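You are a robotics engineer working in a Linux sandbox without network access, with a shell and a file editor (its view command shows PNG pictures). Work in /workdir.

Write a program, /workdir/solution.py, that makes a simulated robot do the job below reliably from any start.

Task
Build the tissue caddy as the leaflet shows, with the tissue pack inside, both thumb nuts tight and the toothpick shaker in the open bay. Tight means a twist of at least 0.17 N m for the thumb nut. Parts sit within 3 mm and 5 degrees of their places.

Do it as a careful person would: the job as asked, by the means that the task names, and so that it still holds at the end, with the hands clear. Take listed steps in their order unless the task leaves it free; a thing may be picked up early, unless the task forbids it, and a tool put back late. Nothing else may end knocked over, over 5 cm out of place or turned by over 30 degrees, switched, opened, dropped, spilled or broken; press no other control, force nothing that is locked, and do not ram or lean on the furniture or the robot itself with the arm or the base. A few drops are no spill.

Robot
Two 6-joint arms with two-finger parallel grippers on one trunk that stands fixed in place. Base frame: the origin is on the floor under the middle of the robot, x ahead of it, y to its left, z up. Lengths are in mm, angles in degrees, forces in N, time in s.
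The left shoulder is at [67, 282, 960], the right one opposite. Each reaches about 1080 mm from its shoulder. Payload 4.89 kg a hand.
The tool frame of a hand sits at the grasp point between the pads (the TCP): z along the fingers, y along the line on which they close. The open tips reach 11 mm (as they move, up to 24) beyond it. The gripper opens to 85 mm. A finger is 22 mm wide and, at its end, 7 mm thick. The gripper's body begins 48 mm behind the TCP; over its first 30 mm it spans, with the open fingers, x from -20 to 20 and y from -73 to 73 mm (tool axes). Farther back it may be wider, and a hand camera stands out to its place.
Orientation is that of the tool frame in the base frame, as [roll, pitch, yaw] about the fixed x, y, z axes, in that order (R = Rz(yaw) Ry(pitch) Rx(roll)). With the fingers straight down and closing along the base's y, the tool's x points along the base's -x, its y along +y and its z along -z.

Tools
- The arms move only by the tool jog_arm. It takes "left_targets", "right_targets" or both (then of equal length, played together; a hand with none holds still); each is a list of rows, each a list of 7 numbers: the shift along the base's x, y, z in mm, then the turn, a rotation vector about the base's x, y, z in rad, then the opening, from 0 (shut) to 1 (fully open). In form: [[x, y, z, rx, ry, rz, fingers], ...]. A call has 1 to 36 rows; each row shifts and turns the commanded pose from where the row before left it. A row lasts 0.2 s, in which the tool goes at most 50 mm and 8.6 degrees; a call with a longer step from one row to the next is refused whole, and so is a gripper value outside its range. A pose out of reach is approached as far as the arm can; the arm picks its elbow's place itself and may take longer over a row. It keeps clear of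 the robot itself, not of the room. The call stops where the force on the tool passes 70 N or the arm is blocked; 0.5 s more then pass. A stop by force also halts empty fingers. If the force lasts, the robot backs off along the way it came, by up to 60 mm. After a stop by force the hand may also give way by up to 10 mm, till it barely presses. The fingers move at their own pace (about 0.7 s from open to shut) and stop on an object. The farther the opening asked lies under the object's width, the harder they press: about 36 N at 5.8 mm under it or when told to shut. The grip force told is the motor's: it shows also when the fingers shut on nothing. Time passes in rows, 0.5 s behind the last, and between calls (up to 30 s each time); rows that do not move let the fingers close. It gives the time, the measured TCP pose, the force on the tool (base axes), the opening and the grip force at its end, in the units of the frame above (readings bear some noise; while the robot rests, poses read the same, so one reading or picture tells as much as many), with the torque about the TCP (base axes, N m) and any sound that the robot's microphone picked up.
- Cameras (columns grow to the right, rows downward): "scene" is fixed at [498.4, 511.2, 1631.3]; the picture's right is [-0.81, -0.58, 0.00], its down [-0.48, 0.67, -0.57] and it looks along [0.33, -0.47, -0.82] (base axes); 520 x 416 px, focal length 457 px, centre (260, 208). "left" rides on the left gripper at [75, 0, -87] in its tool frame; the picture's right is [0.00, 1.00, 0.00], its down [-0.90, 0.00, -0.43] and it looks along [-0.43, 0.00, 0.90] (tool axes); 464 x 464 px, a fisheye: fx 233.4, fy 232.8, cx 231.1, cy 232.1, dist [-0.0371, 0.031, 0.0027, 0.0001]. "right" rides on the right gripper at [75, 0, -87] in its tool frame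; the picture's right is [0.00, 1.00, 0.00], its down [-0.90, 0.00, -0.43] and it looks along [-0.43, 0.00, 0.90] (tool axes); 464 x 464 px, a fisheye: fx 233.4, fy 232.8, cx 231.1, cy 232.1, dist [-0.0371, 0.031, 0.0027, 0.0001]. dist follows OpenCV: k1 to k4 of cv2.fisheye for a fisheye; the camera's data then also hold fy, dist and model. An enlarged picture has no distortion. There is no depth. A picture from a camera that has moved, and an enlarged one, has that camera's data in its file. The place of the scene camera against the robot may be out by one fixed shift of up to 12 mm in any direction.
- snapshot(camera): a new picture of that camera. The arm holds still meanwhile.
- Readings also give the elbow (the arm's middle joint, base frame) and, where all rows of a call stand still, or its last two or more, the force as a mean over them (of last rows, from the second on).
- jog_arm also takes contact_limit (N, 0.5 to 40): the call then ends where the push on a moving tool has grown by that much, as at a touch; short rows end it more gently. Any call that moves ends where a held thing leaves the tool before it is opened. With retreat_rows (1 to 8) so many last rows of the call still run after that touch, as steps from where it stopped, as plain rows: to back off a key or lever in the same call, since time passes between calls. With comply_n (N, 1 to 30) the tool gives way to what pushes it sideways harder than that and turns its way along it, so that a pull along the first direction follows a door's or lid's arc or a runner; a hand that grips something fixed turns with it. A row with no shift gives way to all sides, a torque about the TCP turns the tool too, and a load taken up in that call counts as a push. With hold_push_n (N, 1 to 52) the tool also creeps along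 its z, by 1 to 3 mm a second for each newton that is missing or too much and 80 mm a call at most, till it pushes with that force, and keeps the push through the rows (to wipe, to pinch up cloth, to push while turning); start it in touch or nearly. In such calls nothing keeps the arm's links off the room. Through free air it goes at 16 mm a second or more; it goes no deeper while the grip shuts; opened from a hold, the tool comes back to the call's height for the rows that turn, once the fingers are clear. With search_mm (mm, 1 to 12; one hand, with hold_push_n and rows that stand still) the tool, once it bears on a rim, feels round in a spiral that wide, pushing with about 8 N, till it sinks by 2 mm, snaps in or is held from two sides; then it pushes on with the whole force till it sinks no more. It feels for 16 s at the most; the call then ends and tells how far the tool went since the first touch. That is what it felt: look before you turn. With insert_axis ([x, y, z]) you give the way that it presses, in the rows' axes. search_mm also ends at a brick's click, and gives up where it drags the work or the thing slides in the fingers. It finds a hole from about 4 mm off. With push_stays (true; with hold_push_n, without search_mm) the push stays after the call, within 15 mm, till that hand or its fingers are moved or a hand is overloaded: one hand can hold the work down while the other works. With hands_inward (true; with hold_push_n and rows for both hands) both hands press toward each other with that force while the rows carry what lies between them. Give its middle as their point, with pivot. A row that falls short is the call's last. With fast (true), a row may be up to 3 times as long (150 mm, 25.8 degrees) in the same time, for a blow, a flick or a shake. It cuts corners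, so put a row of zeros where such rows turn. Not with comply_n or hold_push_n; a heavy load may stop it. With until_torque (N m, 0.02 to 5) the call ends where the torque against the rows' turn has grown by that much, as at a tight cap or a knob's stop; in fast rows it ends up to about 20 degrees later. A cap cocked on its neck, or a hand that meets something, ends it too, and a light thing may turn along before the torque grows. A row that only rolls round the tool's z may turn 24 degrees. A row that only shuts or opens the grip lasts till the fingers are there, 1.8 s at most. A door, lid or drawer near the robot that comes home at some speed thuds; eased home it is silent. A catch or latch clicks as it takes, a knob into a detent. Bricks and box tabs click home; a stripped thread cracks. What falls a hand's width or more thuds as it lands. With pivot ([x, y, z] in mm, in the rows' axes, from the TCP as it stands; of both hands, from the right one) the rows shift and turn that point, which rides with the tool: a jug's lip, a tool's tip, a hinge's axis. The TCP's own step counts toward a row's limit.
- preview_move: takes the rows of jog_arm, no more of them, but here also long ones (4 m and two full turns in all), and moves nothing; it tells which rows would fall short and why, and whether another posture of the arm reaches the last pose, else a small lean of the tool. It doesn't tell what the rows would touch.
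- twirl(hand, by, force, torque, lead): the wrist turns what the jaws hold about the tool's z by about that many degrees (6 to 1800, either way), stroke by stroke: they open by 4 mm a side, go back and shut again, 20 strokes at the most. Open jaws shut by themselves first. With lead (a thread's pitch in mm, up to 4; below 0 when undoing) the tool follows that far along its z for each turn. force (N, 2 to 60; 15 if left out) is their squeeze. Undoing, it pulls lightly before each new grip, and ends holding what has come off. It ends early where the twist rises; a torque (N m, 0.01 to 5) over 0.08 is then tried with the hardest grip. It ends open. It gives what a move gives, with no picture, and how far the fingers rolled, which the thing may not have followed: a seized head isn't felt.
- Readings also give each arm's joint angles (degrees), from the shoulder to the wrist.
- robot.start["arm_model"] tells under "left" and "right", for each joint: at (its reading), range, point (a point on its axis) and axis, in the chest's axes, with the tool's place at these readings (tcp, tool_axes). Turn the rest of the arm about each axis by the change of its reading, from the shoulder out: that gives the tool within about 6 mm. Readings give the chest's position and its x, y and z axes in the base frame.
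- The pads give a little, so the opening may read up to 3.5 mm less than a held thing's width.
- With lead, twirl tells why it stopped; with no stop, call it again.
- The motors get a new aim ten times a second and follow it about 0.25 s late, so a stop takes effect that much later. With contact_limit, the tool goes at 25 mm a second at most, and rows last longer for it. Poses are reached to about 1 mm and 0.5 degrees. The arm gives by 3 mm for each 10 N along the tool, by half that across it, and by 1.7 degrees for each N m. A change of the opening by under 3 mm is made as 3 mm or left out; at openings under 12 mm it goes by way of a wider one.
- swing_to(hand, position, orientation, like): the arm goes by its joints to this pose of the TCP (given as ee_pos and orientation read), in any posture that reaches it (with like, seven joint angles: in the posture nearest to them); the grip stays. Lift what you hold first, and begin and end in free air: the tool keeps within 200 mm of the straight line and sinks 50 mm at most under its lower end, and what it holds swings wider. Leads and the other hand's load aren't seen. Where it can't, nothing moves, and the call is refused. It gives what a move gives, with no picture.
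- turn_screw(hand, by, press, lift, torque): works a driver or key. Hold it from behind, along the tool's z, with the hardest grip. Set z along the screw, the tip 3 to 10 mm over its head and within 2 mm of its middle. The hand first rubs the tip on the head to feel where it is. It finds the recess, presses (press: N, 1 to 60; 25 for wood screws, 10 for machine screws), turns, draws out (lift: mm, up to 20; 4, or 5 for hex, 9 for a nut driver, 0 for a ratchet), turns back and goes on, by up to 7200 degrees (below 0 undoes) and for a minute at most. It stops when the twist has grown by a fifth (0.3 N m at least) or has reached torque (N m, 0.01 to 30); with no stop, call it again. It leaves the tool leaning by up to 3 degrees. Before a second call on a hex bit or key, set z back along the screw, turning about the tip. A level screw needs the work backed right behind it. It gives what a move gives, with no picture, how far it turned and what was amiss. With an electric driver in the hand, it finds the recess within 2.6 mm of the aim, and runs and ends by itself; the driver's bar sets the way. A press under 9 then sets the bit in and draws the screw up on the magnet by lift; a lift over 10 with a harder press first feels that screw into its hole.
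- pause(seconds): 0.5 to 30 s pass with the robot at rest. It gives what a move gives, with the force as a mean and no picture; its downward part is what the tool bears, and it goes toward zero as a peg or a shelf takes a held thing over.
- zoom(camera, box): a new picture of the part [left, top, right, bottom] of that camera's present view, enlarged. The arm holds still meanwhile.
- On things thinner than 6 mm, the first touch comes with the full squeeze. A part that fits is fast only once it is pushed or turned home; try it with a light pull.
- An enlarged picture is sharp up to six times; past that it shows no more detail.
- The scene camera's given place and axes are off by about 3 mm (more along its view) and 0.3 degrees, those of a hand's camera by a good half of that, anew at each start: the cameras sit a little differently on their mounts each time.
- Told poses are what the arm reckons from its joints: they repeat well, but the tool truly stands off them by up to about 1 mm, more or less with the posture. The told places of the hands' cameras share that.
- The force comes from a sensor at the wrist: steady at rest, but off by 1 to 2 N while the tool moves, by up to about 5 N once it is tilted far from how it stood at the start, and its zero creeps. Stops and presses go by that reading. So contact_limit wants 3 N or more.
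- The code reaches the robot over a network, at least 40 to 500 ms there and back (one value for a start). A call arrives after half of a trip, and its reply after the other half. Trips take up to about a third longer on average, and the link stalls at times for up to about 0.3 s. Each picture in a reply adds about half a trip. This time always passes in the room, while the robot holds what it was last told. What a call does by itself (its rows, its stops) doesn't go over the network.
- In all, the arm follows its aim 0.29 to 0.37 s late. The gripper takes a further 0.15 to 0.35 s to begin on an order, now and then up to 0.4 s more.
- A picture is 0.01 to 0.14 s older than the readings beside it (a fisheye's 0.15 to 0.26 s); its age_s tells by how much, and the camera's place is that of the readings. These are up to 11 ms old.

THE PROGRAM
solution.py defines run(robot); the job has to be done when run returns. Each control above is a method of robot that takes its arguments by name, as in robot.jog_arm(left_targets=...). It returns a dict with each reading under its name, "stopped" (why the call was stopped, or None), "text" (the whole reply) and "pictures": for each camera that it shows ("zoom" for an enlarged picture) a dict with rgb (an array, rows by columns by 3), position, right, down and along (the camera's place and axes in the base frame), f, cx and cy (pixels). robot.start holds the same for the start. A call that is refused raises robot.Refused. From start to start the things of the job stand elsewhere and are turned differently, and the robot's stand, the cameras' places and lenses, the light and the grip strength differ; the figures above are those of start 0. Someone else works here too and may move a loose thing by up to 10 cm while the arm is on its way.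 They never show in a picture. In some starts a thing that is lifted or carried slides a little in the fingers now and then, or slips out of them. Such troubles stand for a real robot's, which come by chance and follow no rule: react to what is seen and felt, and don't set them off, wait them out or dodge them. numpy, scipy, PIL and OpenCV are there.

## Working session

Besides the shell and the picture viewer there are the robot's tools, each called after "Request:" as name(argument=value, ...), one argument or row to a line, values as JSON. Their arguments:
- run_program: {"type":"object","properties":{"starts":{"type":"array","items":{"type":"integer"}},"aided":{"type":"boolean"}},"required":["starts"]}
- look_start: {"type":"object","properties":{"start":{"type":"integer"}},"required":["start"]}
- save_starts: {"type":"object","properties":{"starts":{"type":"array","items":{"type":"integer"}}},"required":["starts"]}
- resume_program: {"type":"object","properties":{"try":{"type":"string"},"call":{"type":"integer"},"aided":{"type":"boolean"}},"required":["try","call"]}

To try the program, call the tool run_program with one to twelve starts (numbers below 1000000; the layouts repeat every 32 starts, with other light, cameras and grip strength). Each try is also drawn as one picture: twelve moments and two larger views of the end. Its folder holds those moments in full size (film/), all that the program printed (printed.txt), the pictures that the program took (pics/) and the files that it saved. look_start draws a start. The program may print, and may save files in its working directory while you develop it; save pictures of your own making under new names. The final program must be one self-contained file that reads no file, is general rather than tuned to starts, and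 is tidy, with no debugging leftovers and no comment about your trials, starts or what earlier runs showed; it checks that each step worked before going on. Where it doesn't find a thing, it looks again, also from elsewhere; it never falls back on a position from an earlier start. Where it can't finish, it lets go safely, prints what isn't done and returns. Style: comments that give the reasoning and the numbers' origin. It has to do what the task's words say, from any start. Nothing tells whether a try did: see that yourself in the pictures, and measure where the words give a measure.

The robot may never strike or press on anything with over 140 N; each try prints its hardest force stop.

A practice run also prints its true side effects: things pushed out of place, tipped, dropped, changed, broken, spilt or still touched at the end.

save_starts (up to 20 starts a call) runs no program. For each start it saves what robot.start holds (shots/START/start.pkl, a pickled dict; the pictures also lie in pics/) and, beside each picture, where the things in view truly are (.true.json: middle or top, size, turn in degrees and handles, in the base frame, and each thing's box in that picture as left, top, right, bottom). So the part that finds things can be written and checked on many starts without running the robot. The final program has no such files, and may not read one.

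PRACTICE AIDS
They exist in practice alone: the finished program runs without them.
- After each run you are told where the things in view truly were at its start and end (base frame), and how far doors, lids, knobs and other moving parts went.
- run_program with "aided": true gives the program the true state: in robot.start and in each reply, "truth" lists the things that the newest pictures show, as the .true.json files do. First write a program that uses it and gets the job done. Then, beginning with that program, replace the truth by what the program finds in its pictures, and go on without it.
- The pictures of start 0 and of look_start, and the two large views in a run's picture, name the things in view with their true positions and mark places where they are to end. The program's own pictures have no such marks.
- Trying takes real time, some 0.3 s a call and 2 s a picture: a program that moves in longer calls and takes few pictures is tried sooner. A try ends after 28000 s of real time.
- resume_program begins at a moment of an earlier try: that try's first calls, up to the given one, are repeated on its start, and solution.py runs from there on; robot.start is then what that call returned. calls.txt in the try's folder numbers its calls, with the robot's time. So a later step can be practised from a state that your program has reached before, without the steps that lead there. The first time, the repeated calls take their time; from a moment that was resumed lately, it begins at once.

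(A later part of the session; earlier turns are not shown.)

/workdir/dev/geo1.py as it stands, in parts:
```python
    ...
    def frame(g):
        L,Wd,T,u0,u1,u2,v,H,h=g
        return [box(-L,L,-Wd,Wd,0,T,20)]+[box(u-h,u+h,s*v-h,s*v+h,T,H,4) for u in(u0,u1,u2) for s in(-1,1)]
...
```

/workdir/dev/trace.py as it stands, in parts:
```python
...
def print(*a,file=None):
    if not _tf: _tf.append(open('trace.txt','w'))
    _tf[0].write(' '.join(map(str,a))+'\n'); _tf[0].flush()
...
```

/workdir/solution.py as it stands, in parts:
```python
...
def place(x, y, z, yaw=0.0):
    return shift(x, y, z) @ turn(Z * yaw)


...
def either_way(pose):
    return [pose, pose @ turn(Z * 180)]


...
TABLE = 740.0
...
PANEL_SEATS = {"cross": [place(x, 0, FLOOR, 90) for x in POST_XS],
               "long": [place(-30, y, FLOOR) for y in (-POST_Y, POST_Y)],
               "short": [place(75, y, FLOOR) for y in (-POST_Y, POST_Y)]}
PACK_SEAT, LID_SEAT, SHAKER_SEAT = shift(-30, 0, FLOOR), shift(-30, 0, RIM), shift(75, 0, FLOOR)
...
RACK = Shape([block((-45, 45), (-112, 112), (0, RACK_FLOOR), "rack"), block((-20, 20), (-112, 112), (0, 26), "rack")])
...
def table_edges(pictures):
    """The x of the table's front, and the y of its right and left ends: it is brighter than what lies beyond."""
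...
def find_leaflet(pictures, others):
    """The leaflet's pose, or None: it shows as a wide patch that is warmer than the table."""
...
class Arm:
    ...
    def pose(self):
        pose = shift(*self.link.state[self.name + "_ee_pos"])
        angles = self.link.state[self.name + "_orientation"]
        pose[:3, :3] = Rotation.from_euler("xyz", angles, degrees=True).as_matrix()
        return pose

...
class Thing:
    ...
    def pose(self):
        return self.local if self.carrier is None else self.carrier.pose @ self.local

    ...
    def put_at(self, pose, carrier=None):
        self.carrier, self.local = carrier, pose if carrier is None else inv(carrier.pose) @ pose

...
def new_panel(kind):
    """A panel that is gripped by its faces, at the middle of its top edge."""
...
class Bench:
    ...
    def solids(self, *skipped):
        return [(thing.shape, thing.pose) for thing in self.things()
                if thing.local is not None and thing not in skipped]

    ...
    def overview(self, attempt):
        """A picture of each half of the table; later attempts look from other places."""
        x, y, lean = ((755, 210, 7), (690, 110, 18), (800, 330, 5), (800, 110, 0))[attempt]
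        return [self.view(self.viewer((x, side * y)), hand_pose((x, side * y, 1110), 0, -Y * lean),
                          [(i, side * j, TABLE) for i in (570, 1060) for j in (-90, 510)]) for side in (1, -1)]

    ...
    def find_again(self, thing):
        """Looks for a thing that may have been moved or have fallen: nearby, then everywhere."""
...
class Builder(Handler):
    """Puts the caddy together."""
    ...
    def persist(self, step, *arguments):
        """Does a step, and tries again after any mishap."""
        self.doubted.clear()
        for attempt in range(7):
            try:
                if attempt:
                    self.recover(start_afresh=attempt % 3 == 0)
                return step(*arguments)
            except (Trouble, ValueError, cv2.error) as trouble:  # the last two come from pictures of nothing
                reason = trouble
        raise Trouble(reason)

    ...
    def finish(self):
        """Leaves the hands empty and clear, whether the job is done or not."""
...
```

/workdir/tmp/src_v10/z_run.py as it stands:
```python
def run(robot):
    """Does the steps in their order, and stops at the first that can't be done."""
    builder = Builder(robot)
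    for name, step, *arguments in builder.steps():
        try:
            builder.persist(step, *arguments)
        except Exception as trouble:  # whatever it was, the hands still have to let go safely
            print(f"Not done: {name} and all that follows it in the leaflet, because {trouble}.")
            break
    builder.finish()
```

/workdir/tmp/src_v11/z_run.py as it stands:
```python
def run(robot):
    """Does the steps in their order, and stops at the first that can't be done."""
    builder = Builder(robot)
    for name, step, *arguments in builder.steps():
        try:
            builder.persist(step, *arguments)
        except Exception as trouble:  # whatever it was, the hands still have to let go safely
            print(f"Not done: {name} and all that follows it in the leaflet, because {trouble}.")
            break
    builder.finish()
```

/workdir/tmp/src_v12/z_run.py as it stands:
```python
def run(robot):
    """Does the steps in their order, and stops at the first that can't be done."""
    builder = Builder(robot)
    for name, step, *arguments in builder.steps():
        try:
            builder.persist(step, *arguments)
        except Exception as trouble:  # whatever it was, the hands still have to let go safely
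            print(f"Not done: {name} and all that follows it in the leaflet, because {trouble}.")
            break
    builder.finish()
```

View /workdir/tmp/a.png

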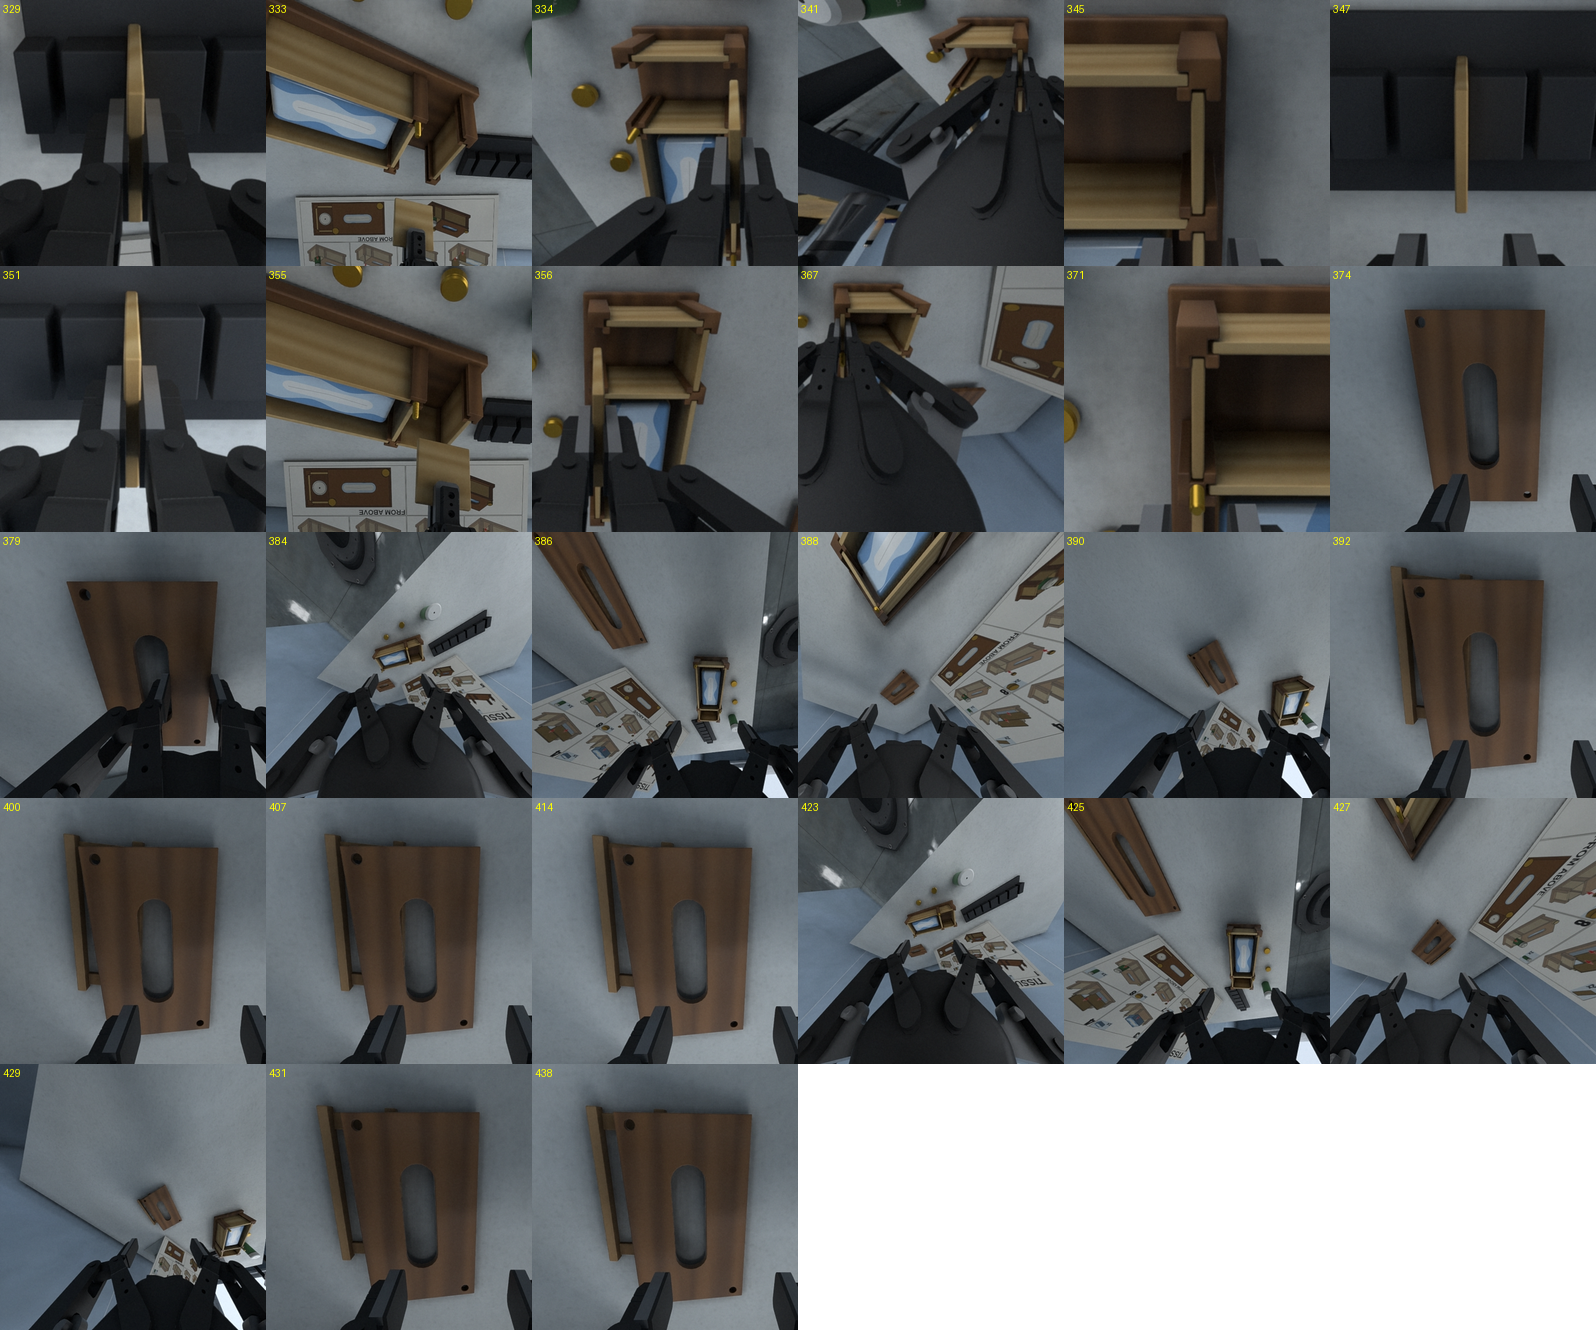

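```bash
cd /workdir && cat mk.sh; ls dev tmp/*.py; cat tmp/resume.txt; ./mk.sh dev
```

```text
#!/bin/sh
# mk.sh [dev|final] [replacement for z_run.py]
cd /workdir
if [ "$1" = final ]; then cat src/[a-z]_*.py > solution.py; else cat src/[a-y]_*.py ${2:-src/z_run.py} dev/trace.py > solution.py; fi
python3 -c "import solution"
tmp/e.py
tmp/fin.py
tmp/final_045.py
tmp/final_v11.py
tmp/final_v12.py
tmp/grip.py
tmp/lay.py
tmp/p2.py
tmp/p3.py
tmp/q.py
tmp/rk.py
tmp/sheet.py
tmp/sv.py
tmp/sv2.py
tmp/sv3.py
tmp/t.py
tmp/w.py
tmp/z.py

dev:
dbg.py
e1.py
e2.py
e3.py
e4.py
e5.py
ed.py
endstat.py
geo1.py
lab.py
lint.py
many.sh
meas.py
miss.py
nd.py
off.py
packstat.py
pics.py
plan.py
rep.py
resid.py
sim.py
slips.py
sum.sh
surv.py
t1.py
trace.py
v.py
xlib.py
z_drag.py
z_drift.py
z_drop.py
z_flat.py
z_mix.py
z_nut.py
z_pack.py
z_resume.py
z_scan.py
z_tip.py
```

Request:
run_program(
  starts=[343,339],
  aided=true,
)

```text
start 343: the program ran to its end; ended at 1016 s after 374 calls; force stops 0; side effects: none; picture: runs/055_start343/film.png
truly, at the start (base frame, mm): caddy frame middle [887.0, -71.0, 787.0], turned 96.0 degrees; cross panel middle [873.0, 145.0, 779.0], turned 2.0 degrees; cross panel middle [870.0, 241.0, 779.0], turned 2.0 degrees; cross panel middle [868.0, 305.0, 779.0], turned 2.0 degrees; long panel middle [867.0, 337.0, 779.0], turned 2.0 degrees; long panel middle [871.0, 209.0, 779.0], turned 2.0 degrees; short panel middle [872.0, 177.0, 779.0], turned 2.0 degrees; short panel middle [869.0, 273.0, 779.0], turned 2.0 degrees; tissue pack middle [767.0, -293.0, 765.0], turned 42.0 degrees; slotted lid middle [989.0, -329.0, 756.0], turned -102.0 degrees; toothpick shaker middle [761.0, 20.0, 783.0], turned 108.0 degrees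; thumb nut middle [678.0, -23.0, 747.0], turned -136.0 degrees; thumb nut middle [680.0, 63.0, 747.0], turned -16.0 degrees; panel stand middle [870.0, 241.0, 753.0], turned -88.0 degrees
truly, at the end (base frame, mm): caddy frame middle [777.0, -21.0, 787.0], turned 71.0 degrees; cross panel middle [743.0, -120.0, 787.0], turned -19.0 degrees; cross panel middle [812.0, 78.0, 787.0], turned -19.0 degrees; long panel middle [730.0, -37.0, 787.0], turned -109.0 degrees; long panel middle [805.0, -62.0, 787.0], turned -109.0 degrees; short panel middle [840.0, 37.0, 787.0], turned 71.0 degrees; short panel middle [765.0, 63.0, 787.0], turned 71.0 degrees; tissue pack middle [767.0, -50.0, 781.0], turned 71.0 degrees; slotted lid middle [768.0, -50.0, 822.0], turned -109.0 degrees; toothpick shaker middle [803.0, 49.0, 799.0], turned -160.0 degrees; thumb nut middle [781.0, -134.0, 833.0], turned 8.0 degrees; thumb nut middle [754.0, 34.0, 833.0], turned 112.0 degrees

start 339: the program ran to its end; ended at 1066 s after 393 calls; force stops 0; side effects: none; picture: runs/055_start339/film.png
truly, at the start (base frame, mm): caddy frame middle [859.0, -148.0, 787.0], turned 84.0 degrees; cross panel middle [848.0, 49.0, 779.0], turned 13.0 degrees; cross panel middle [826.0, 142.0, 779.0], turned 13.0 degrees; cross panel middle [811.0, 204.0, 779.0], turned 13.0 degrees; long panel middle [804.0, 236.0, 779.0], turned 13.0 degrees; long panel middle [834.0, 111.0, 779.0], turned 13.0 degrees; short panel middle [841.0, 80.0, 779.0], turned 13.0 degrees; short panel middle [819.0, 173.0, 779.0], turned 13.0 degrees; tissue pack middle [830.0, -408.0, 765.0], turned -72.0 degrees; slotted lid middle [1004.0, -388.0, 756.0], turned -109.0 degrees;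 toothpick shaker middle [718.0, 36.0, 783.0], turned 174.0 degrees; thumb nut middle [697.0, -315.0, 747.0], turned 102.0 degrees; thumb nut middle [691.0, -140.0, 747.0], turned 81.0 degrees; panel stand middle [826.0, 142.0, 753.0], turned -77.0 degrees; lid rest middle [1004.0, -388.0, 746.0], turned -109.0 degrees
truly, at the end (base frame, mm): caddy frame middle [718.0, -70.0, 787.0], turned 93.0 degrees; cross panel middle [716.0, -25.0, 787.0], turned 3.0 degrees; cross panel middle [725.0, -174.0, 787.0], turned 4.0 degrees; cross panel middle [713.0, 35.0, 787.0], turned 3.0 degrees; long panel middle [759.0, -97.0, 787.0], turned -87.0 degrees; long panel middle [680.0, -103.0, 787.0], turned -87.0 degrees; short panel middle [753.0, 7.0, 787.0], turned -87.0 degrees; short panel middle [674.0, 2.0, 787.0], turned -87.0 degrees; tissue pack middle [720.0, -100.0, 781.0], turned 94.0 degrees; slotted lid middle [720.0, -99.0, 822.0], turned -87.0 degrees; toothpick shaker middle [714.0, 4.0, 799.0], turned 95.0 degrees; thumb nut middle [675.0, -27.0, 833.0], turned -144.0 degrees; thumb nut middle [764.0, -172.0, 833.0], turned -171.0 degrees
```

```bash
cd /workdir && cat dev/z_resume.py; echo ------; cat dev/z_drop.py; echo -----; cat dev/z_nut.py; echo ----; cat dev/slips.py; cat dev/ed.py tmp/e.py | head -40; sh dev/sum.sh 055
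```

```text
def run(robot):
    b = Builder(robot)
    pictures=b.overview(0); b.edge,b.ends=table_edges(pictures); b.arms[1].least_y=b.ends[0]-20
    b.frame.put_at(place(779,46,TABLE,-89)); b.frame.shape=CLOSED_FRAME
    b.rack.shape=RACK; b.rack.put_at(place(870,325,TABLE,-28)); b.stand.put_at(place(847,-253,TABLE,-84))
    for kind,seats in PANEL_SEATS.items():
        for s in seats: p=new_panel(kind); p.put_at(b.frame.pose@s,b.frame); b.panels.append(p)
    b.pack.put_at(b.frame.pose@PACK_SEAT,b.frame); b.shaker.put_at(place(656,189,TABLE,0))
    b.nuts[0].put_at(b.frame.pose@shift(*STUDS[0],RIM+LID_THICKNESS),b.frame)
    b.leaflet.put_at(find_leaflet(pictures,b.solids(b.leaflet)))
    b.nuts[1].put_at(place(750,-120,TABLE,0))
    b.find_again(b.frame); b.find_again(b.nuts[1])
    b.persist(b.fit_nut,b.nuts[1],STUDS[1]); b.persist(b.fit,b.shaker,any_way(SHAKER_SEAT))
    b.finish()
------

def run(robot):
    builder = Builder(robot)
    rng=np.random.default_rng(int(robot.start['left_ee_pos'][0]*10))
    for name,n in WHAT.items(): DROPS[name]=[rng.uniform(.3,.95) if k else None for k in n]
    for name, step, *arguments in builder.steps():
        if SKIP and step==builder.fit and any(s in arguments[0].name for s in SKIP): continue
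        try:
            builder.persist(step, *arguments)
        except Trouble as trouble:
            print(f"Not done: {name} and all that follows it in the leaflet, because {trouble}.")
            break
    builder.finish()
-----
def run(robot):
    b = Builder(robot); G=globals()
    rng=np.random.default_rng(int(robot.start['left_ee_pos'][0]*10))
    for step in (b.survey, b.calibrate, b.read_rack, b.bring_frame, b.calibrate): b.persist(step)
    b.persist(b.fit, b.lid, either_way(LID_SEAT))
    nu, cg = next_ups, carrying_grasps
    def lay(nut, angle):
        G['next_ups']=lambda t:[carry(turn(heading(y)*angle),Z) for y in rng.permutation(range(0,360,30))]
        try:
            held=b.grip(nut,lambda: b.choose_tipping(nut,nut.pose))
            if not held:
                b.set_aside(nut,suits=lambda p: b.choose_tipping(nut,p)); held=b.grip(nut,lambda: b.choose_tipping(nut,nut.pose))
        finally: G['next_ups']=nu
        arm,(goal,)=held; b.lift(arm); b.set_down(arm,nut,shift(z=-DROP)@goal)
    for nut,stud,angle in zip(b.nuts,STUDS,(84,44)):
        for skew in rng.permutation([1,2,3]):
            try:
                if nut.up[2]==-1 or nut.fallen and abs(angle_between(nut.up,Z)-angle)>20: b.persist(b.stand_up,nut)
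                if not nut.fallen: lay(nut,angle)
                print('INJECTED rest',round(angle_between(nut.up,Z)),'skew',30*skew)
                if not nut.fallen: continue
                G['carrying_grasps']=lambda t:[g for c in (level_directions(t)[skew],) for g in pinches(t,[t.up],c,LEANS[:3])] if t.fallen else cg(t)
                spots=b.free_spots(nut); before=nut.middle
                b.set_aside(nut,suits=lambda p: distance(p,nut.pose)>35)
                print('INJECTED moved',round(np.linalg.norm(nut.middle-before)),'rest now',round(angle_between(nut.up,Z)))
            except Trouble as t:
                print('INJECTED failed',t); b.recover(True)
            finally: G['carrying_grasps']=cg
        try:
            seats = any_way(shift(*stud, RIM + LID_THICKNESS))
            arm=b.pick(nut,seats,leans=(0,))
            hover = b.over_seat(nut, 28); yaw = yaw_and_lean(hover)[0] + arm.posture(hover)[1] + 140
            b.park(b.other(arm)); seat=b.frame.pose@nut.seat
            for back in (0,3,6,9):
                b.travel(arm, hand_pose(hover[:3, 3], yaw) @ shift(x=-back), rest=2)
                st=best_fit(STUD,[shift(i, j) @ seat for i in (-4, 0, 4) for j in (-4, 0, 4)],(5, 5, 0.1, 0.01, 0.01, 0.01),[b.photograph(arm, carry(seat, STUD.corners), 20)],[(NUT, nut.pose)], (14, 6, 2))
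                print('INJECTED stud back',back,round(st.share,2),st.count,(st.pose-seat)[:3,3]@arm.pose[:3,:2])
        except Trouble as t: print('INJECTED failed',t); b.recover(True)
        b.persist(b.fit_nut,nut,stud)
    b.finish()
----
import glob,pickle,sys,numpy as np,re
for d in sorted(sum((glob.glob(f'/workdir/runs/{b}_start*') for b in sys.argv[1:]),[])):
    R=pickle.load(open(d+'/replies.pkl','rb')); st=dict(R[0][1]); grip={}
    for k,(n,r) in enumerate(R[1:],1):
        old=dict(st); st.update(r)
        for h in('left','right'):
            if st[h+'_gripper_force']>8 and old[h+'_gripper_force']<8: grip[h]=(st['t'],np.array(st[h+'_ee_pos']),st[h+'_gripper_width'],st[h+'_gripper_force'])
            if r.get('stopped') and 'left the tool' in r['stopped'] and h+' hand' in r['stopped']:
                t,p,w,f=grip[h]; q=np.array(st[h+'_ee_pos'])
                print(d[-11:],k,h,f"w {w} F {f} | call began {old['t']-t:.1f}s after grip, ended {st['t']-t:.1f}s, row {re.search(r'row (\d+)',r['stopped'])[1]}; moved",(q-p).round(),'from',(np.array(old[h+'_ee_pos'])-p).round(),'w now',st[h+'_gripper_width'],'thud' if 'thud' in r['text'] else '')
def sub(f,a,b,n=1):
    f=f if '/' in f else __import__('glob').glob(f'/workdir/src/{f}_*.py')[0]
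    s=open(f).read(); assert s.count(a)>=1,(f,a); open(f,'w').write(s.replace(a,b) if n==0 else s.replace(a,b,n))
def between(f,a,b,new):
    f=f if '/' in f else __import__('glob').glob(f'/workdir/src/{f}_*.py')[0]
    s=open(f).read(); i=s.index(a); j=s.index(b,i+1) if b else len(s); open(f,'w').write(s[:i]+new+s[j:])
import sys; sys.path.insert(0,'/workdir/dev')
from ed import *
sub('g','''        for back in (0, 6):  # where the nut hides too much of the stud, it steps back from the camera's side
''','''        for back in (3, 8):  # right over the stud, the nut would hide the most of it from the camera
''')
== 055_start339 END [393 1066s] 105 pictures, cpu 41
      !! truth cross panel [ 724. -173.  887.] yaw 4.0 tilt 0 off [ 0.21 -0.57 -5.45] 0
      !! truth long panel [759. -94. 886.] yaw -87.0 tilt 0 off [-0.24  0.48 -6.01] -0
== 055_start343 END [374 1016s] 98 pictures, cpu 36
      !! truth short panel [843.  35. 887.] yaw 70.0 tilt 1 off [ 1.59 -1.11 -5.23] -0
```

```bash
cd /workdir && cat src/c_vision.py
```

```text
# --------------------------------------------------------------------------------------------
# Seeing: colours, and outlines of known shapes
# --------------------------------------------------------------------------------------------

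# Each colour's first and last hue (the angle of log red/green against log green/blue, with the
# table as white) and its least strength. The limits lie midway between the measured colours.
HUES = {"walnut": (15, 53, 0.10), "pine": (53, 70, 0.17), "brass": (68, 105, 0.45),
        "dull brass": (62, 110, 0.2), "green": (112, 168, 0.12), "blue": (195, 250, 0.06)}


def ramp(value, start, end):
    return np.clip((value - start) / (end - start), 0, 1)


def log_colour(rgb):
    return np.log(rgb.astype(np.float32) + 4)


class Picture:
    """An undistorted picture with its camera's pose and the solids that may hide things in it."""

    def __init__(self, data, white, mount=np.eye(4), blockers=()):
        self.rgb, self.f = data["rgb"], data["f"]
        self.centre = np.array([data["cx"], data["cy"]]) - 0.5  # told from the pixels' corner
        self.size = np.array(self.rgb.shape[1::-1])
        self.told = shift(*data["position"])
        axes = np.column_stack([data["right"], data["down"], data["along"]])
        self.told[:3, :3] = Rotation.from_matrix(axes).as_matrix()
        self.pose = self.told @ mount
        self.blockers = list(blockers)
        # Dividing by the table's colour takes out the camera's cast and the light's strength.
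        self.logs = log_colour(cv2.GaussianBlur(self.rgb.astype(np.float32), (0, 0), 0.7)) - white
        self.masks = {}

    @property
    def eye(self):
        return self.pose[:3, 3]

    def pixels(self, points):
        local = (points - self.eye) @ self.pose[:3, :3]
        return self.centre + self.f * local[..., :2] / np.maximum(local[..., 2:], 1.0)

    def rays(self, pixels):
        flat = (np.asarray(pixels, float) - self.centre) / self.f
        return np.concatenate([flat, np.ones_like(flat[..., :1])], -1) @ self.pose[:3, :3].T

    def on_level(self, pixels, height):
        rays = self.rays(pixels)
        return self.eye + rays * (height - self.eye[2]) / rays[..., 2:]

    def holds(self, pixels, margin=1):
        return ((pixels >= margin) & (pixels <= self.size - 1 - margin)).all(-1)

    def mask(self, colour):
        """How well each pixel fits a part's colour, from 0 to 1."""
        if colour not in self.masks:
            red, green, blue = np.moveaxis(self.logs, -1, 0)
            strength = np.hypot(red - green, green - blue)
            if colour == "rack":  # it is black, but its panels hide much of that
                fit = np.maximum(ramp(green, -0.8, -1.2) * ramp(strength, 0.36, 0.24), self.mask("pine"))
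            elif colour == "white":
                fit = ramp(green, -1.0, -0.7) * ramp(strength, 0.16, 0.10)
            else:
                first, last, weakest = HUES[colour]
                hue = np.degrees(np.arctan2(green - blue, red - green)) % 360
                if colour == "blue":  # shadows are faintly blue too, but they aren't bright
                    weakest = weakest + 0.12 * ramp(green, -0.05, -0.3)
                fit = ramp(hue, first - 3, first + 3) * ramp(hue, last + 3, last - 3)
                fit *= ramp(strength, 0.7 * weakest, 1.3 * weakest) * ramp(green, -2.6, -2.2)
            self.masks[colour] = fit.astype(np.float32)
        return self.masks[colour]

    def read(self, image, pixels):
        return map_coordinates(image, [pixels[..., 1], pixels[..., 0]], order=1, mode="nearest")

    def hidden(self, points, others=(), colour=None):
        return obscured(self.eye, points, self.blockers + list(others), colour)

    def outline(self, shape, pose, others, width):
        """The shape's outline where it is in clear view for width pixels on both sides.

        Gives the points (in the shape's frame), their pixels and their outward normals."""
        eye = carry(inv(pose), self.eye)
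        points, along, face_a, face_b = np.moveaxis(shape.edges, 1, 0)
        rays = points - eye
        keep = (dots(rays, face_a) < 0) != (dots(rays, face_b) < 0)
        out = unit(np.cross(rays[keep], along[keep]))
        out *= np.sign(dots(out, (face_a + face_b)[keep]))[:, None]
        points = points[keep] + out * shape.radii[keep, None]
        pixel = np.linalg.norm(points - eye, axis=1, keepdims=True) / self.f
        world, world_out = carry(pose, points), out @ pose[:3, :3].T * pixel
        pixels = self.pixels(world)
        tangent = unit(self.pixels(carry(pose, points + along[keep] * 0.1)) - pixels)
        normals = tangent[:, ::-1] * [1, -1]
        normals *= np.sign(dots(normals, self.pixels(world + world_out) - pixels))[:, None]
        good = self.holds(pixels, width + 2) & ((world - self.eye) @ self.pose[:3, 2] > 20)
        for step in (-width, 1, width):
            beside = world + world_out * step
            good &= ~self.hidden(beside, others, shape.colour)
            if step > 0:
                entries = shape.entries(pose, self.eye, beside - self.eye)
                entries[shape.owners[keep], np.arange(len(beside))] = np.inf  # no piece hides itself
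                good &= np.isinf(entries).all(0)
        return points[good], pixels[good], normals[good]

    def match_edges(self, shape, pose, others, width):
        """Finds the true edge within width pixels of each outline point.

        Gives the points that have one, the edge's pixels and normals, and the number tried."""
        points, pixels, normals = self.outline(shape, pose, others, min(width, 5))
        if not len(points):
            return points, pixels, normals, 0
        offsets = np.arange(-width - 3, width + 3.1, 0.5)
        lines = pixels[:, None] + offsets[:, None] * normals[:, None]
        sideways = normals[:, None, ::-1] * [1, -1]
        # The colour mask tells which edge is the part's own: its colour inside, none outside.
        fit = sum(self.read(self.mask(shape.colour), lines + k * sideways) for k in (-1, 0, 1)) / 3
        drop = np.zeros_like(fit)
        drop[:, 6:-6] = (fit[:, :-12] + fit[:, 2:-10] - fit[:, 10:-2] - fit[:, 12:]) / 2
        # The plain picture's steepest step there tells where it is to a fraction of a pixel.
        slope = np.linalg.norm([
            gaussian_filter1d(sum(self.read(plane, lines + k * sideways) for k in (-1, 0, 1)), 1.6, order=1)
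            for plane in np.moveaxis(self.rgb.astype(np.float32), -1, 0)], axis=0)
        peaks = (slope >= np.roll(slope, 1, 1)) & (slope >= np.roll(slope, -1, 1)) & (drop > 0.45)
        merit = peaks * drop * np.sqrt(slope) * (1 - 0.5 * np.abs(offsets) / width)
        rows, best = np.arange(len(points)), merit.argmax(1).clip(1, len(offsets) - 2)
        before, top, after = (slope[rows, best + k] for k in (-1, 0, 1))
        found = offsets[best] + 0.25 * (before - after) / np.minimum(before - 2 * top + after, -1e-6)
        good = merit[rows, best] > 0
        return points[good], (pixels + found[:, None] * normals)[good], normals[good], len(points)


# How loose each of a pose's six numbers is: at rest on the table, on a known level, and fallen.
ON_TABLE, ON_LEVEL, ANY_WAY = (30, 30, 0.7, 0.1, 0.1, 30), (10, 10, 0.05, 0.02, 0.02, 5), (30, 30, 10, 15, 15, 30)


class Fit:
    """A shape to be fitted: a guess of its pose and how loose that is, along and about some axes.

    Once fitted it has a pose, and the count and share of its outline points on true edges."""

    def __init__(self, shape, guess, loose=ON_TABLE, axes=None):
        self.shape, self.pose, self.loose = shape, guess, np.asarray(loose, float)
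        self.axes = shift(*guess[:3, 3]) if axes is None else axes
        self.local = inv(self.axes) @ guess
        self.count, self.share = 0, 0.0

    def posed(self, step):
        return self.axes @ nudge(step) @ self.local


def fit_outlines(fits, pictures, others=(), widths=(14, 7, 3, 2), shaky=(), shake=(1,) * 6):
    """Moves shapes till their outlines lie on the pictures' edges, searching ever more narrowly.

    The pictures in shaky share an error in their camera's pose, as loose as shake. It is fitted
    along with the shapes and returned."""
    loose = np.concatenate([fit.loose for fit in fits] + [shake])
    steps, cameras = np.zeros(len(loose)), {picture: picture.pose for picture in shaky}
    for width in widths:
        matches = [[picture.match_edges(fit.shape, fit.pose, list(others) + [
            (other.shape, other.pose) for other in fits if other is not fit], width)
            for picture in pictures] for fit in fits]

        def misses(steps):
            correction, found = nudge(steps[-6:]), []
            for picture in shaky:
                picture.pose = cameras[picture] @ correction
            for fit, step, matched in zip(fits, steps.reshape(-1, 6), matches):
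                fit.pose = fit.posed(step)
                found.append(np.concatenate([dots(picture.pixels(carry(fit.pose, points)) - pixels, normals)
                                             for picture, (points, pixels, normals, _) in zip(pictures, matched)]))
            return found

        def weighed(steps):
            # Far misses are other things' edges and count little. Neighbouring points share
            # their errors, so the guess is weighed as if a point were good to one pixel only.
            scale, miss = 0.2 + width / 6, np.concatenate(misses(steps))
            return np.r_[np.sign(miss) * scale * np.sqrt(np.log1p((miss / scale) ** 2)), steps / loose]

        steps = least_squares(weighed, steps, x_scale=np.minimum(loose, 1), max_nfev=20).x
        for fit, miss, matched in zip(fits, misses(steps), matches):
            fit.count = int((np.abs(miss) < 1.3).sum())
            fit.share = fit.count / max(sum(match[3] for match in matched), 1)
    return nudge(steps[-6:])


def best_fit(shape, guesses, loose, pictures, others, widths, axes=None):
    """Fits a shape from each of several guesses, and gives the fit that explains the most edges."""
    fits = [Fit(shape, guess, loose, axes) for guess in guesses]
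    for fit in fits:
        fit_outlines([fit], pictures, others, widths)
    return max(fits, key=lambda fit: fit.count * fit.share)


def table_grid(xs, ys, level, cell):
    return np.stack(np.meshgrid(np.arange(*xs, cell), np.arange(*ys, cell), [level], indexing="ij"), -1)[:, :, 0]


def candidates(shape, rest, yaws, picture, others, area):
    """Where a picture shows something of a shape's colour and silhouette: (score, pose) pairs.

    rest is the shape's pose when it rests at x = y = 0; area gives the spans of x and y to search."""
    corners = carry(rest, np.concatenate([piece.corners for piece in shape.pieces if piece.colour]))
    size, level = np.linalg.norm(np.ptp(corners, axis=0)), corners[:, 2].min() + 0.3 * np.ptp(corners[:, 2])
    cell = max(2.0, size / 55)
    grid = table_grid(*area, level, cell)
    pixels = picture.pixels(grid)
    flat = (picture.read(picture.mask(shape.colour), pixels) * picture.holds(pixels)).astype(np.float32)
    spots = flat > 0.1
    flat[spots] *= ~picture.hidden(grid[spots], others)
    _, _, boxes, middles = cv2.connectedComponentsWithStats((flat > 0.5).astype(np.uint8))
    half, found = int(size / cell), []
    padded = cv2.copyMakeBorder(flat, *[half] * 4, cv2.BORDER_CONSTANT)
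    for (left, top, width, height, cells), middle in zip(boxes[1:], middles[1:]):
        if cells * cell ** 2 < 0.015 * size ** 2:
            continue
        # Perspective leans a silhouette, so it is drawn for the place of this very patch.
        here = grid[round(middle[1]), round(middle[0]), :2]
        window = padded[top:top + height + 2 * half, left:left + width + 2 * half]
        scored = []
        for yaw in yaws:
            kernel = np.zeros((2 * half + 1,) * 2, np.uint8)
            for piece in sorted(shape.pieces, key=lambda piece: not piece.colour):
                seen = picture.on_level(picture.pixels(carry(place(*here, 0, yaw) @ rest, piece.corners)), level)
                polygon = cv2.convexHull(np.int32(((seen[:, :2] - here)[:, ::-1] / cell + half) * 8))
                cv2.fillConvexPoly(kernel, polygon, 1 if piece.colour else 2, shift=3)
            inside, around = kernel == 1, (cv2.dilate(kernel, np.ones((7, 7))) > 0) & (kernel == 0)
            weights = (inside / max(inside.sum(), 1) - around / around.sum()).astype(np.float32)
            _, score, _, (column, row) = cv2.minMaxLoc(cv2.matchTemplate(window, weights, cv2.TM_CCORR))
            scored.append((score, place(*grid[top + row, left + column, :2], 0, yaw) @ rest))
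        # The best of each half turn goes on: a frame looks much the same from either end.
        for part in (scored[:30], scored[30:]):
            found += sorted(part, key=lambda pair: -pair[0])[:1]
    return found


def locate(shape, rests, pictures, others, area):
    """Every place where the pictures show the shape, as Fits, the most convincing first."""
    fits = []
    for rest, yaws in rests:
        guesses = [guess for picture in pictures for guess in candidates(shape, rest, yaws, picture, others, area)]
        for score, guess in sorted(guesses, key=lambda pair: -pair[0])[:6]:
            if score > 0.25:
                fit = Fit(shape, guess)
                fit_outlines([fit], pictures, others, (8, 4, 2))
                fit.score = score
                if fit.share > (0.3 if score > 0.65 else 0.4) and fit.count >= 10:  # a clear silhouette counts, too
                    fits.append(fit)
    return sorted(fits, key=lambda fit: -fit.share - fit.score)


def right_way_round(shape, pose, pictures):
    """Checks what an outline leaves open: which end of a nut, the shaker or the pack is its top."""
    def brightness(points, channel=1):
        return np.array([picture.read(picture.logs[..., channel], picture.pixels(points)) for picture in pictures])

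    if shape is PACK:  # its top has a white band, and its underside is 0.4 more blue than red
        votes = 0
        for side in (-1, 1):
            band = carry(pose, [(x, 0, PACK_HEIGHT * (side > 0)) for x in range(-30, 31, 10)])
            facing = np.array([side * pose[:3, 2] @ unit(picture.eye - band[3]) for picture in pictures])
            blue = np.median(brightness(band, 2) - brightness(band, 0), axis=1)
            votes += side * np.maximum(facing - 0.15, 0) @ np.sign(0.17 - blue)
        return votes >= 0
    if shape is NUT_BODY and abs(pose[2, 2]) > 0.9:
        face = carry(pose, shape.middle) + table_grid((-6, 7), (-6, 7), NUT_HEIGHT / 2, 1).reshape(-1, 3)
        # The top's brightness varies by 0.1 at the most, that of the boss with its hole by 0.22 or more.
        return (brightness(face).std(axis=1).mean() < 0.16) == (pose[2, 2] > 0)
    if shape is SHAKER and abs(pose[2, 2]) < 0.5:  # its white cap is brighter than the shadow at its foot
        at_cap, past_foot = brightness(carry(pose, [Z * 77, Z * -9]) + Z * 17).mean(axis=0)
        return at_cap > past_foot
    return True


def sort_panels(rack, pictures):
    """Tells the panels in a rack apart by how far their pine reaches from the middle.

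    Gives their kinds, their slots and a Fit of them all together, which has the rack's pose."""
    def pine(pose, xs):  # pine in every view of a point means that a panel fills it
        points = carry(pose, [(side * x, 0, z) for side in (-1, 1) for x in xs for z in (35, 45, 55)])
        return np.mean(np.min([p.read(p.mask("pine"), p.pixels(points)) for p in pictures], axis=0))

    def filled(pose):
        return sum(pine(pose @ slot, (5, 20)) - pine(pose @ slot @ shift(y=y), (5, 20)) / 2
                   for slot in RACK_SLOTS for y in (-10, 10))

    # The rack's ends are mostly hidden, so the panels tell where it is along its length.
    rack = best_fit(FULL_RACK, [rack], ON_TABLE, pictures, (), (14, 7, 3, 2)).pose
    rack = max((rack @ shift(y=y) for y in range(-48, 49)), key=filled)
    slots = sorted(RACK_SLOTS, key=lambda slot: pine(rack @ slot, (45, 55, 65)))
    slots = sorted(slots[:5], key=lambda slot: pine(rack @ slot, (29, 31, 33))) + slots[5:]
    kinds = ["short"] * 2 + ["cross"] * 3 + ["long"] * 2
    pieces = [Piece(carry(slot, PANELS[kind].corners), "pine", 0.6) for kind, slot in zip(kinds, slots)]
    panels = Shape(pieces + [Piece(piece.corners) for piece in RACK.pieces])
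    return kinds, slots, best_fit(panels, [rack], ON_TABLE, pictures, (), (8, 4, 3))


def table_white(data):
    """The table's colour in a picture from above: most of the work area is bare."""
    picture = Picture(data, 0.0)
    pixels = picture.pixels(table_grid((680, 960), (-450, 450), TABLE, 8))
    pixels = pixels[picture.holds(pixels)].astype(int)
    return np.median(picture.logs[pixels[:, 1], pixels[:, 0]], axis=0)


def table_edges(pictures):
    """The x of the table's front, and the y of its right and left ends: it is brighter than what lies beyond."""
    def steepest(spans, axis, inward):
        grid, rises = table_grid(*spans, TABLE, 2), 0
        for picture in pictures:
            pixels = picture.pixels(grid)
            rise = gaussian_filter1d(picture.read(picture.logs[..., 1], pixels), 1.5, axis=axis, order=1)
            rises += np.clip(inward * rise, 0, 0.05) * picture.holds(pixels)
        return spans[axis][0] + 2.0 * rises.sum(1 - axis).argmax()

    ends = [steepest(((700, 1000), (-780, -500)), 1, 1), steepest(((700, 1000), (440, 720)), 1, -1)]
    return steepest(((520, 720), (-400, 400)), 0, 1), np.array(ends)


def find_leaflet(pictures, others):
    """The leaflet's pose, or None: it shows as a wide patch that is warmer than the table."""
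    cell, half = 4.0, 62
    grid = table_grid((920, 1240), (-640, 640), TABLE, cell)
    votes = np.zeros(grid.shape[:2], np.float32)
    for picture in pictures:
        pixels = picture.pixels(grid)
        warmth = picture.read(gaussian_filter(picture.logs[..., 0] - picture.logs[..., 2], 1), pixels)
        # The paper is 0.11 warmer; in shadow the table is colder and in full light a little warmer.
        votes += (2 * ramp(warmth, 0.04, 0.09) - 1) * (picture.holds(pixels) & ~picture.hidden(grid, others))
    votes = cv2.copyMakeBorder(votes.clip(-1, 1), half, half, 0, 0, cv2.BORDER_CONSTANT)
    around = table_grid((-half, half + 1), (-half, half + 1), 0, 1) * cell
    best, pose = 0.9, None
    for yaw in np.arange(-24, 24.1, 1.5):
        back, along, _ = np.moveaxis(carry(place(0, 0, 0, -yaw), around), -1, 0)
        sheet = (back > 0) & (back < 50) & (np.abs(along) < 210)
        bare = (back > -24) & (back < 50) & (np.abs(along) < 235) & ~sheet
        scores = cv2.matchTemplate(votes, np.float32(sheet / sheet.sum() - bare / bare.sum()), cv2.TM_CCORR)
        _, score, _, (column, row) = cv2.minMaxLoc(scores)
        if score > best:
            best, pose = score, place(*grid[row, column + half], yaw)
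    return pose
```

```bash
cd /workdir && cat > dev/z_resume2.py <<'EOF'
def run(robot):
    b = Builder(robot)
    for a in b.arms: a.opening=a.width
    pictures=b.overview(0); b.edge,b.ends=table_edges(pictures); b.arms[1].least_y=b.ends[0]-20
    b.frame.put_at(place(775,-17,TABLE,73))
    b.rack.shape=RACK; b.rack.put_at(place(870,241,TABLE,2)); b.stand.put_at(place(989,-329,TABLE,-102))
    for kind,seats in PANEL_SEATS.items():
        for s in seats: p=new_panel(kind); p.put_at(b.frame.pose@s,b.frame); b.panels.append(p)
    b.pack.put_at(b.frame.pose@PACK_SEAT,b.frame); b.shaker.put_at(place(701,158,TABLE,0))
    b.nuts[0].put_at(place(678,-23,TABLE,0)); b.nuts[1].put_at(place(680,63,TABLE,0))
    b.leaflet.put_at(find_leaflet(pictures,b.solids(b.leaflet)))
    b.lid.put_at(place(850,-150,TABLE+150,-102)); b.lid.origin=place(989,-329,TABLE+12,-102)
    b.find_again(b.frame); b.find_again(b.lid)
    try: b.persist(b.fit,b.lid,either_way(LID_SEAT))
    except Trouble as t: print('Not done',t)
    b.finish()
EOF
sed 's/for attempt in range(7)/for attempt in range(2)/' -i /dev/null; ./mk.sh dev dev/z_resume2.py; sed -i 's/for attempt in range(7):/for attempt in range(2):/' solution.py
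```

```text
sed: couldn't edit /dev/null: not a regular file
```

Request:
resume_program(
  try="054_start343",
  call=336,
  aided=true,
)

```text
start 343: the program ran to its end; ended at 815 s after 81 calls; force stops 0; side effects: none; picture: runs/056_start343/film.png
truly, at the start (base frame, mm): caddy frame middle [887.0, -71.0, 787.0], turned 96.0 degrees; cross panel middle [873.0, 145.0, 779.0], turned 2.0 degrees; cross panel middle [870.0, 241.0, 779.0], turned 2.0 degrees; cross panel middle [868.0, 305.0, 779.0], turned 2.0 degrees; long panel middle [867.0, 337.0, 779.0], turned 2.0 degrees; long panel middle [871.0, 209.0, 779.0], turned 2.0 degrees; short panel middle [872.0, 177.0, 779.0], turned 2.0 degrees; short panel middle [869.0, 273.0, 779.0], turned 2.0 degrees; tissue pack middle [767.0, -293.0, 765.0], turned 42.0 degrees; slotted lid middle [989.0, -329.0, 756.0], turned -102.0 degrees; toothpick shaker middle [761.0, 20.0, 783.0], turned 108.0 degrees; thumb nut middle [678.0, -23.0, 747.0], turned -136.0 degrees; thumb nut middle [680.0, 63.0, 747.0], turned -16.0 degrees; panel stand middle [870.0, 241.0, 753.0], turned -88.0 degrees
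truly, at the end (base frame, mm): caddy frame middle [775.0, -17.0, 787.0], turned 73.0 degrees; cross panel middle [789.0, 25.0, 787.0], turned -17.0 degrees; cross panel middle [746.0, -118.0, 787.0], turned -17.0 degrees; cross panel middle [806.0, 83.0, 787.0], turned -17.0 degrees; long panel middle [805.0, -57.0, 787.0], turned -107.0 degrees; long panel middle [728.0, -35.0, 787.0], turned -107.0 degrees; short panel middle [835.0, 43.0, 787.0], turned -107.0 degrees; short panel middle [759.0, 67.0, 787.0], turned -107.0 degrees; tissue pack middle [765.0, -45.0, 781.0], turned 74.0 degrees; slotted lid middle [927.0, -298.0, 751.0], turned -99.0 degrees; toothpick shaker middle [701.0, 158.0, 783.0], turned 108.0 degrees; thumb nut middle [678.0, -23.0, 747.0], turned -136.0 degrees; thumb nut middle [680.0, 63.0, 747.0], turned -16.0 degrees
```

```bash
cd /workdir && cut -c1-220 runs/056_start343/trace.txt | head -120
```

```text
[6 676s] find_again frame
      !! truth lid [ 957. -301.  754.] yaw -96.0 tilt 10 off [ 107. -151. -140.] 6
      best walnut273 p[2, 3] 0.55 n150 d [ 3.78  0.62 -0.11  0.   -0.01  0.31]
   found (778.77,-16.38,740.00) yaw 73.31 tilt 0.00
[10 684s] find_again lid
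      best walnut194 p[4, 5] 0.13 n61 d [-3.2  19.98 -0.36 -0.    0.   -1.03]
      best walnut194 p[4, 5] 0.57 n314 d [-35.2   31.6    0.05  -0.02  -0.04   4.23]
      best walnut194 p[4, 5] 0.13 n63 d [-3.22 16.15 -8.37 -3.5  -2.89  1.07]
      best walnut194 p[4, 5] 0.73 n398 d [-32.56  29.98  -3.31  -2.59 -11.57   6.59]
   found (953.80,-297.40,752.00) yaw -97.77 tilt 0.00
[14 694s] fit lid 
[14 694s] stand_up lid
   grasp lid   46.0   right [ 922.09 -293.08  776.05] (82.22789698913313, array([-0., -0.,  0.])) goal (770.16,-45.12,818.00) yaw -106.69 tilt 0.00
      best walnut194 p[6] 0.55 n134 d [ 3.34 -3.43 -1.57 -0.06  0.02  2.2 ]
  [19 703s] opening 29.0 right [925.6, -297.3, 777.0] [179.7, 0.1, -95.8] F [-1.0, -0.1, 1.7] T [-0.02, -0.16, -0.03] w 29.0 0.5
  [20 705s] opening 52.0 right [925.6, -297.3, 776.0] [179.7, 0.1, -95.8] F [-0.7, -0.6, 1.0] T [0.04, -0.1, -0.02] w 52.5 0.1
   grasp lid   46.0   right [ 925.28 -297.72  776.05] (84.42564965311767, array([-0.,  0.,  0.])) goal (770.16,-45.12,818.00) yaw -106.69 tilt 0.00
      !! truth lid [ 955. -301.  753.] yaw -97.0 tilt 10 off [-2.13 -0.17 -3.  ] -1
      best walnut194 p[7] 0.66 n159 d [-2.07 -0.25 -3.92 -0.02  0.03 -1.58]
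  [26 713s] opening 29.0 right [923.9, -296.7, 772.7] [-179.9, -0.1, -97.3] F [-0.7, -0.7, 0.8] T [0.09, -0.1, 0.0] w 29.0 0.0
  [27 714s] opening 52.0 right [923.9, -296.7, 772.7] [-179.9, -0.1, -97.3] F [-0.3, -0.8, 0.7] T [0.1, -0.05, -0.01] w 52.1 0.0
   grasp lid   46.0   right [ 923.33 -297.09  772.15] (82.84105236436092, array([-0.02,  0.03,  0.  ])) goal (770.16,-45.12,818.00) yaw -106.69 tilt 0.00
      !! truth lid [ 951. -302.  753.] yaw -99.0 tilt 11 off [-4.07 -0.92  0.92] -2
      best walnut194 p[8] 0.64 n158 d [-3.56 -0.65 -0.98  0.05 -0.01 -1.75]
    [33 724s] jog_arm >> stopped in row 2 (right hand): the held thing left the tool; the commanded pose is now the measured one
  [33 724s] opening 29.0 right [920.5, -296.9, 772.4] [179.7, 0.1, -98.9] F [-0.6, -0.2, 1.8] T [0.01, -0.09, -0.02] w 30.4 0.0
  [34 726s] opening 52.0 right [920.5, -296.9, 772.4] [179.7, 0.1, -98.9] F [-1.2, 0.1, 1.3] T [-0.02, -0.12, -0.02] w 52.5 0.0
   grasp lid   46.0   right [ 919.91 -296.79  771.17] (81.0871937098568, array([ 0.04,  0.02, -0.  ])) goal (770.16,-45.12,818.00) yaw -106.69 tilt 0.00
      !! truth lid [ 945. -301.  753.] yaw -99.0 tilt 10 off [-6.51  0.74  1.9 ] -0
      best walnut194 p[9] 0.68 n168 d [-6.53  1.01 -0.7   0.02 -0.01 -0.1 ]
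  [40 736s] opening 29.0 right [914.0, -295.4, 771.8] [-179.8, 0.0, -98.9] F [-0.1, -0.4, 3.2] T [0.04, -0.04, -0.03] w 29.7 0.6
  [41 737s] opening 52.0 right [914.3, -295.9, 770.4] [179.7, 0.1, -98.9] F [-0.6, -0.7, 0.6] T [0.08, -0.09, -0.02] w 51.4 0.1
trying again: the lid can't be gripped
[42 739s] recover 
[43 741s] find_again frame
      !! truth lid [ 942. -301.  752.] yaw -99.0 tilt 10 off [-2.99 -0.27  1.6 ] 0
      best walnut273 p[10, 11] 0.70 n155 d [ 0.   -0.14 -0.19  0.   -0.02  0.12]
   found (778.75,-16.52,740.00) yaw 73.43 tilt 0.00
[47 750s] find_again lid
      best walnut194 p[12, 13] 0.72 n372 d [-1.25 -0.93  0.45  0.01 -0.01 -0.74]
      best walnut194 p[12, 13] 0.28 n148 d [16.12 16.91  0.16  0.03 -0.    1.38]
      best walnut194 p[12, 13] 0.78 n424 d [-2.28 -0.44  1.85  0.04 -9.86 -0.05]
      best walnut194 p[12, 13] 0.29 n128 d [  8.68  16.96 -15.33   5.88  25.93  -0.49]
   found (943.74,-301.66,746.85) yaw -99.75 tilt 0.07
[51 760s] fit lid 
[51 760s] stand_up lid
   grasp lid   46.0   right [ 912.2  -296.26  770.91] (80.2451166226432, array([ 0.07, -0.  ,  0.  ])) goal (770.20,-45.28,818.00) yaw -106.57 tilt 0.00
      best walnut194 p[14] 0.70 n173 d [-1.22  1.11  0.03  0.01 -0.02  0.75]
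  [56 774s] opening 29.0 right [910.3, -295.4, 771.9] [-179.9, -0.1, -99.2] F [0.0, -0.4, 1.9] T [0.02, -0.07, -0.02] w 29.7 0.7
  [57 775s] opening 52.0 right [910.4, -295.3, 771.0] [-179.9, -0.1, -99.2] F [-0.6, -0.7, 0.5] T [0.07, -0.09, -0.03] w 52.5 0.1
   grasp lid   46.0   right [ 910.91 -295.58  770.94] (80.99662984272972, array([ 0.08, -0.02,  0.  ])) goal (770.20,-45.28,818.00) yaw -106.57 tilt 0.00
      !! truth lid [ 939. -300.  752.] yaw -99.0 tilt 9 off [-3.52  0.56  1.11] 0
      best walnut194 p[15] 0.71 n176 d [-3.91  0.73 -0.63  0.03 -0.01 -0.19]
    [63 785s] jog_arm >> stopped in row 2 (right hand): the held thing left the tool; the commanded pose is now the measured one
  [63 785s] opening 29.0 right [908.0, -293.9, 772.3] [179.8, 0.1, -99.2] F [0.1, -0.1, 1.5] T [-0.01, -0.02, 0.0] w 28.7 0.0
  [64 787s] opening 52.0 right [908.0, -293.9, 772.3] [179.8, 0.1, -99.2] F [-0.6, 0.4, 0.2] T [-0.08, -0.09, -0.01] w 51.4 0.1
   grasp lid   46.0   right [ 907.01 -294.75  770.31] (80.80205851562776, array([ 0.11, -0.03,  0.  ])) goal (770.20,-45.28,818.00) yaw -106.57 tilt 0.00
      !! truth lid [ 933. -299.  751.] yaw -99.0 tilt 8 off [-5.61  0.83  0.74] 0
      best walnut194 p[16] 0.69 n173 d [-5.77  0.59 -0.8   0.01 -0.01  0.05]
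  [70 796s] opening 29.0 right [901.1, -293.5, 771.8] [-179.7, 0.4, -99.2] F [-0.4, 0.2, 4.3] T [-0.1, -0.08, -0.04] w 29.0 0.9
  [71 798s] opening 52.0 right [901.1, -293.5, 769.5] [-179.7, 0.4, -99.2] F [-0.5, -0.5, 0.7] T [0.05, -0.07, -0.02] w 52.5 0.1
   grasp lid   46.0   right [ 901.23 -294.19  769.5 ] (80.84880910007293, array([ 0.12, -0.04,  0.  ])) goal (770.20,-45.28,818.00) yaw -106.57 tilt 0.00
      !! truth lid [ 930. -299.  751.] yaw -99.0 tilt 8 off [-2.84  0.24  1.54] 0
      best walnut194 p[17] 0.74 n183 d [-3.46  0.66  0.02  0.01 -0.01 -0.08]
  [77 807s] opening 29.0 right [898.5, -293.3, 771.6] [-180.0, -0.1, -99.2] F [-1.0, -0.8, 4.2] T [0.07, -0.13, -0.01] w 30.1 1.9
  [78 809s] opening 52.0 right [898.3, -293.5, 769.7] [-180.0, -0.1, -99.2] F [-0.8, -0.3, 1.2] T [0.01, -0.11, -0.01] w 52.1 0.0
trying again: the lid can't be gripped
trying again: the lid can't be gripped
Not done the lid can't be gripped
END [81 815s] 18 pictures, cpu 5
```

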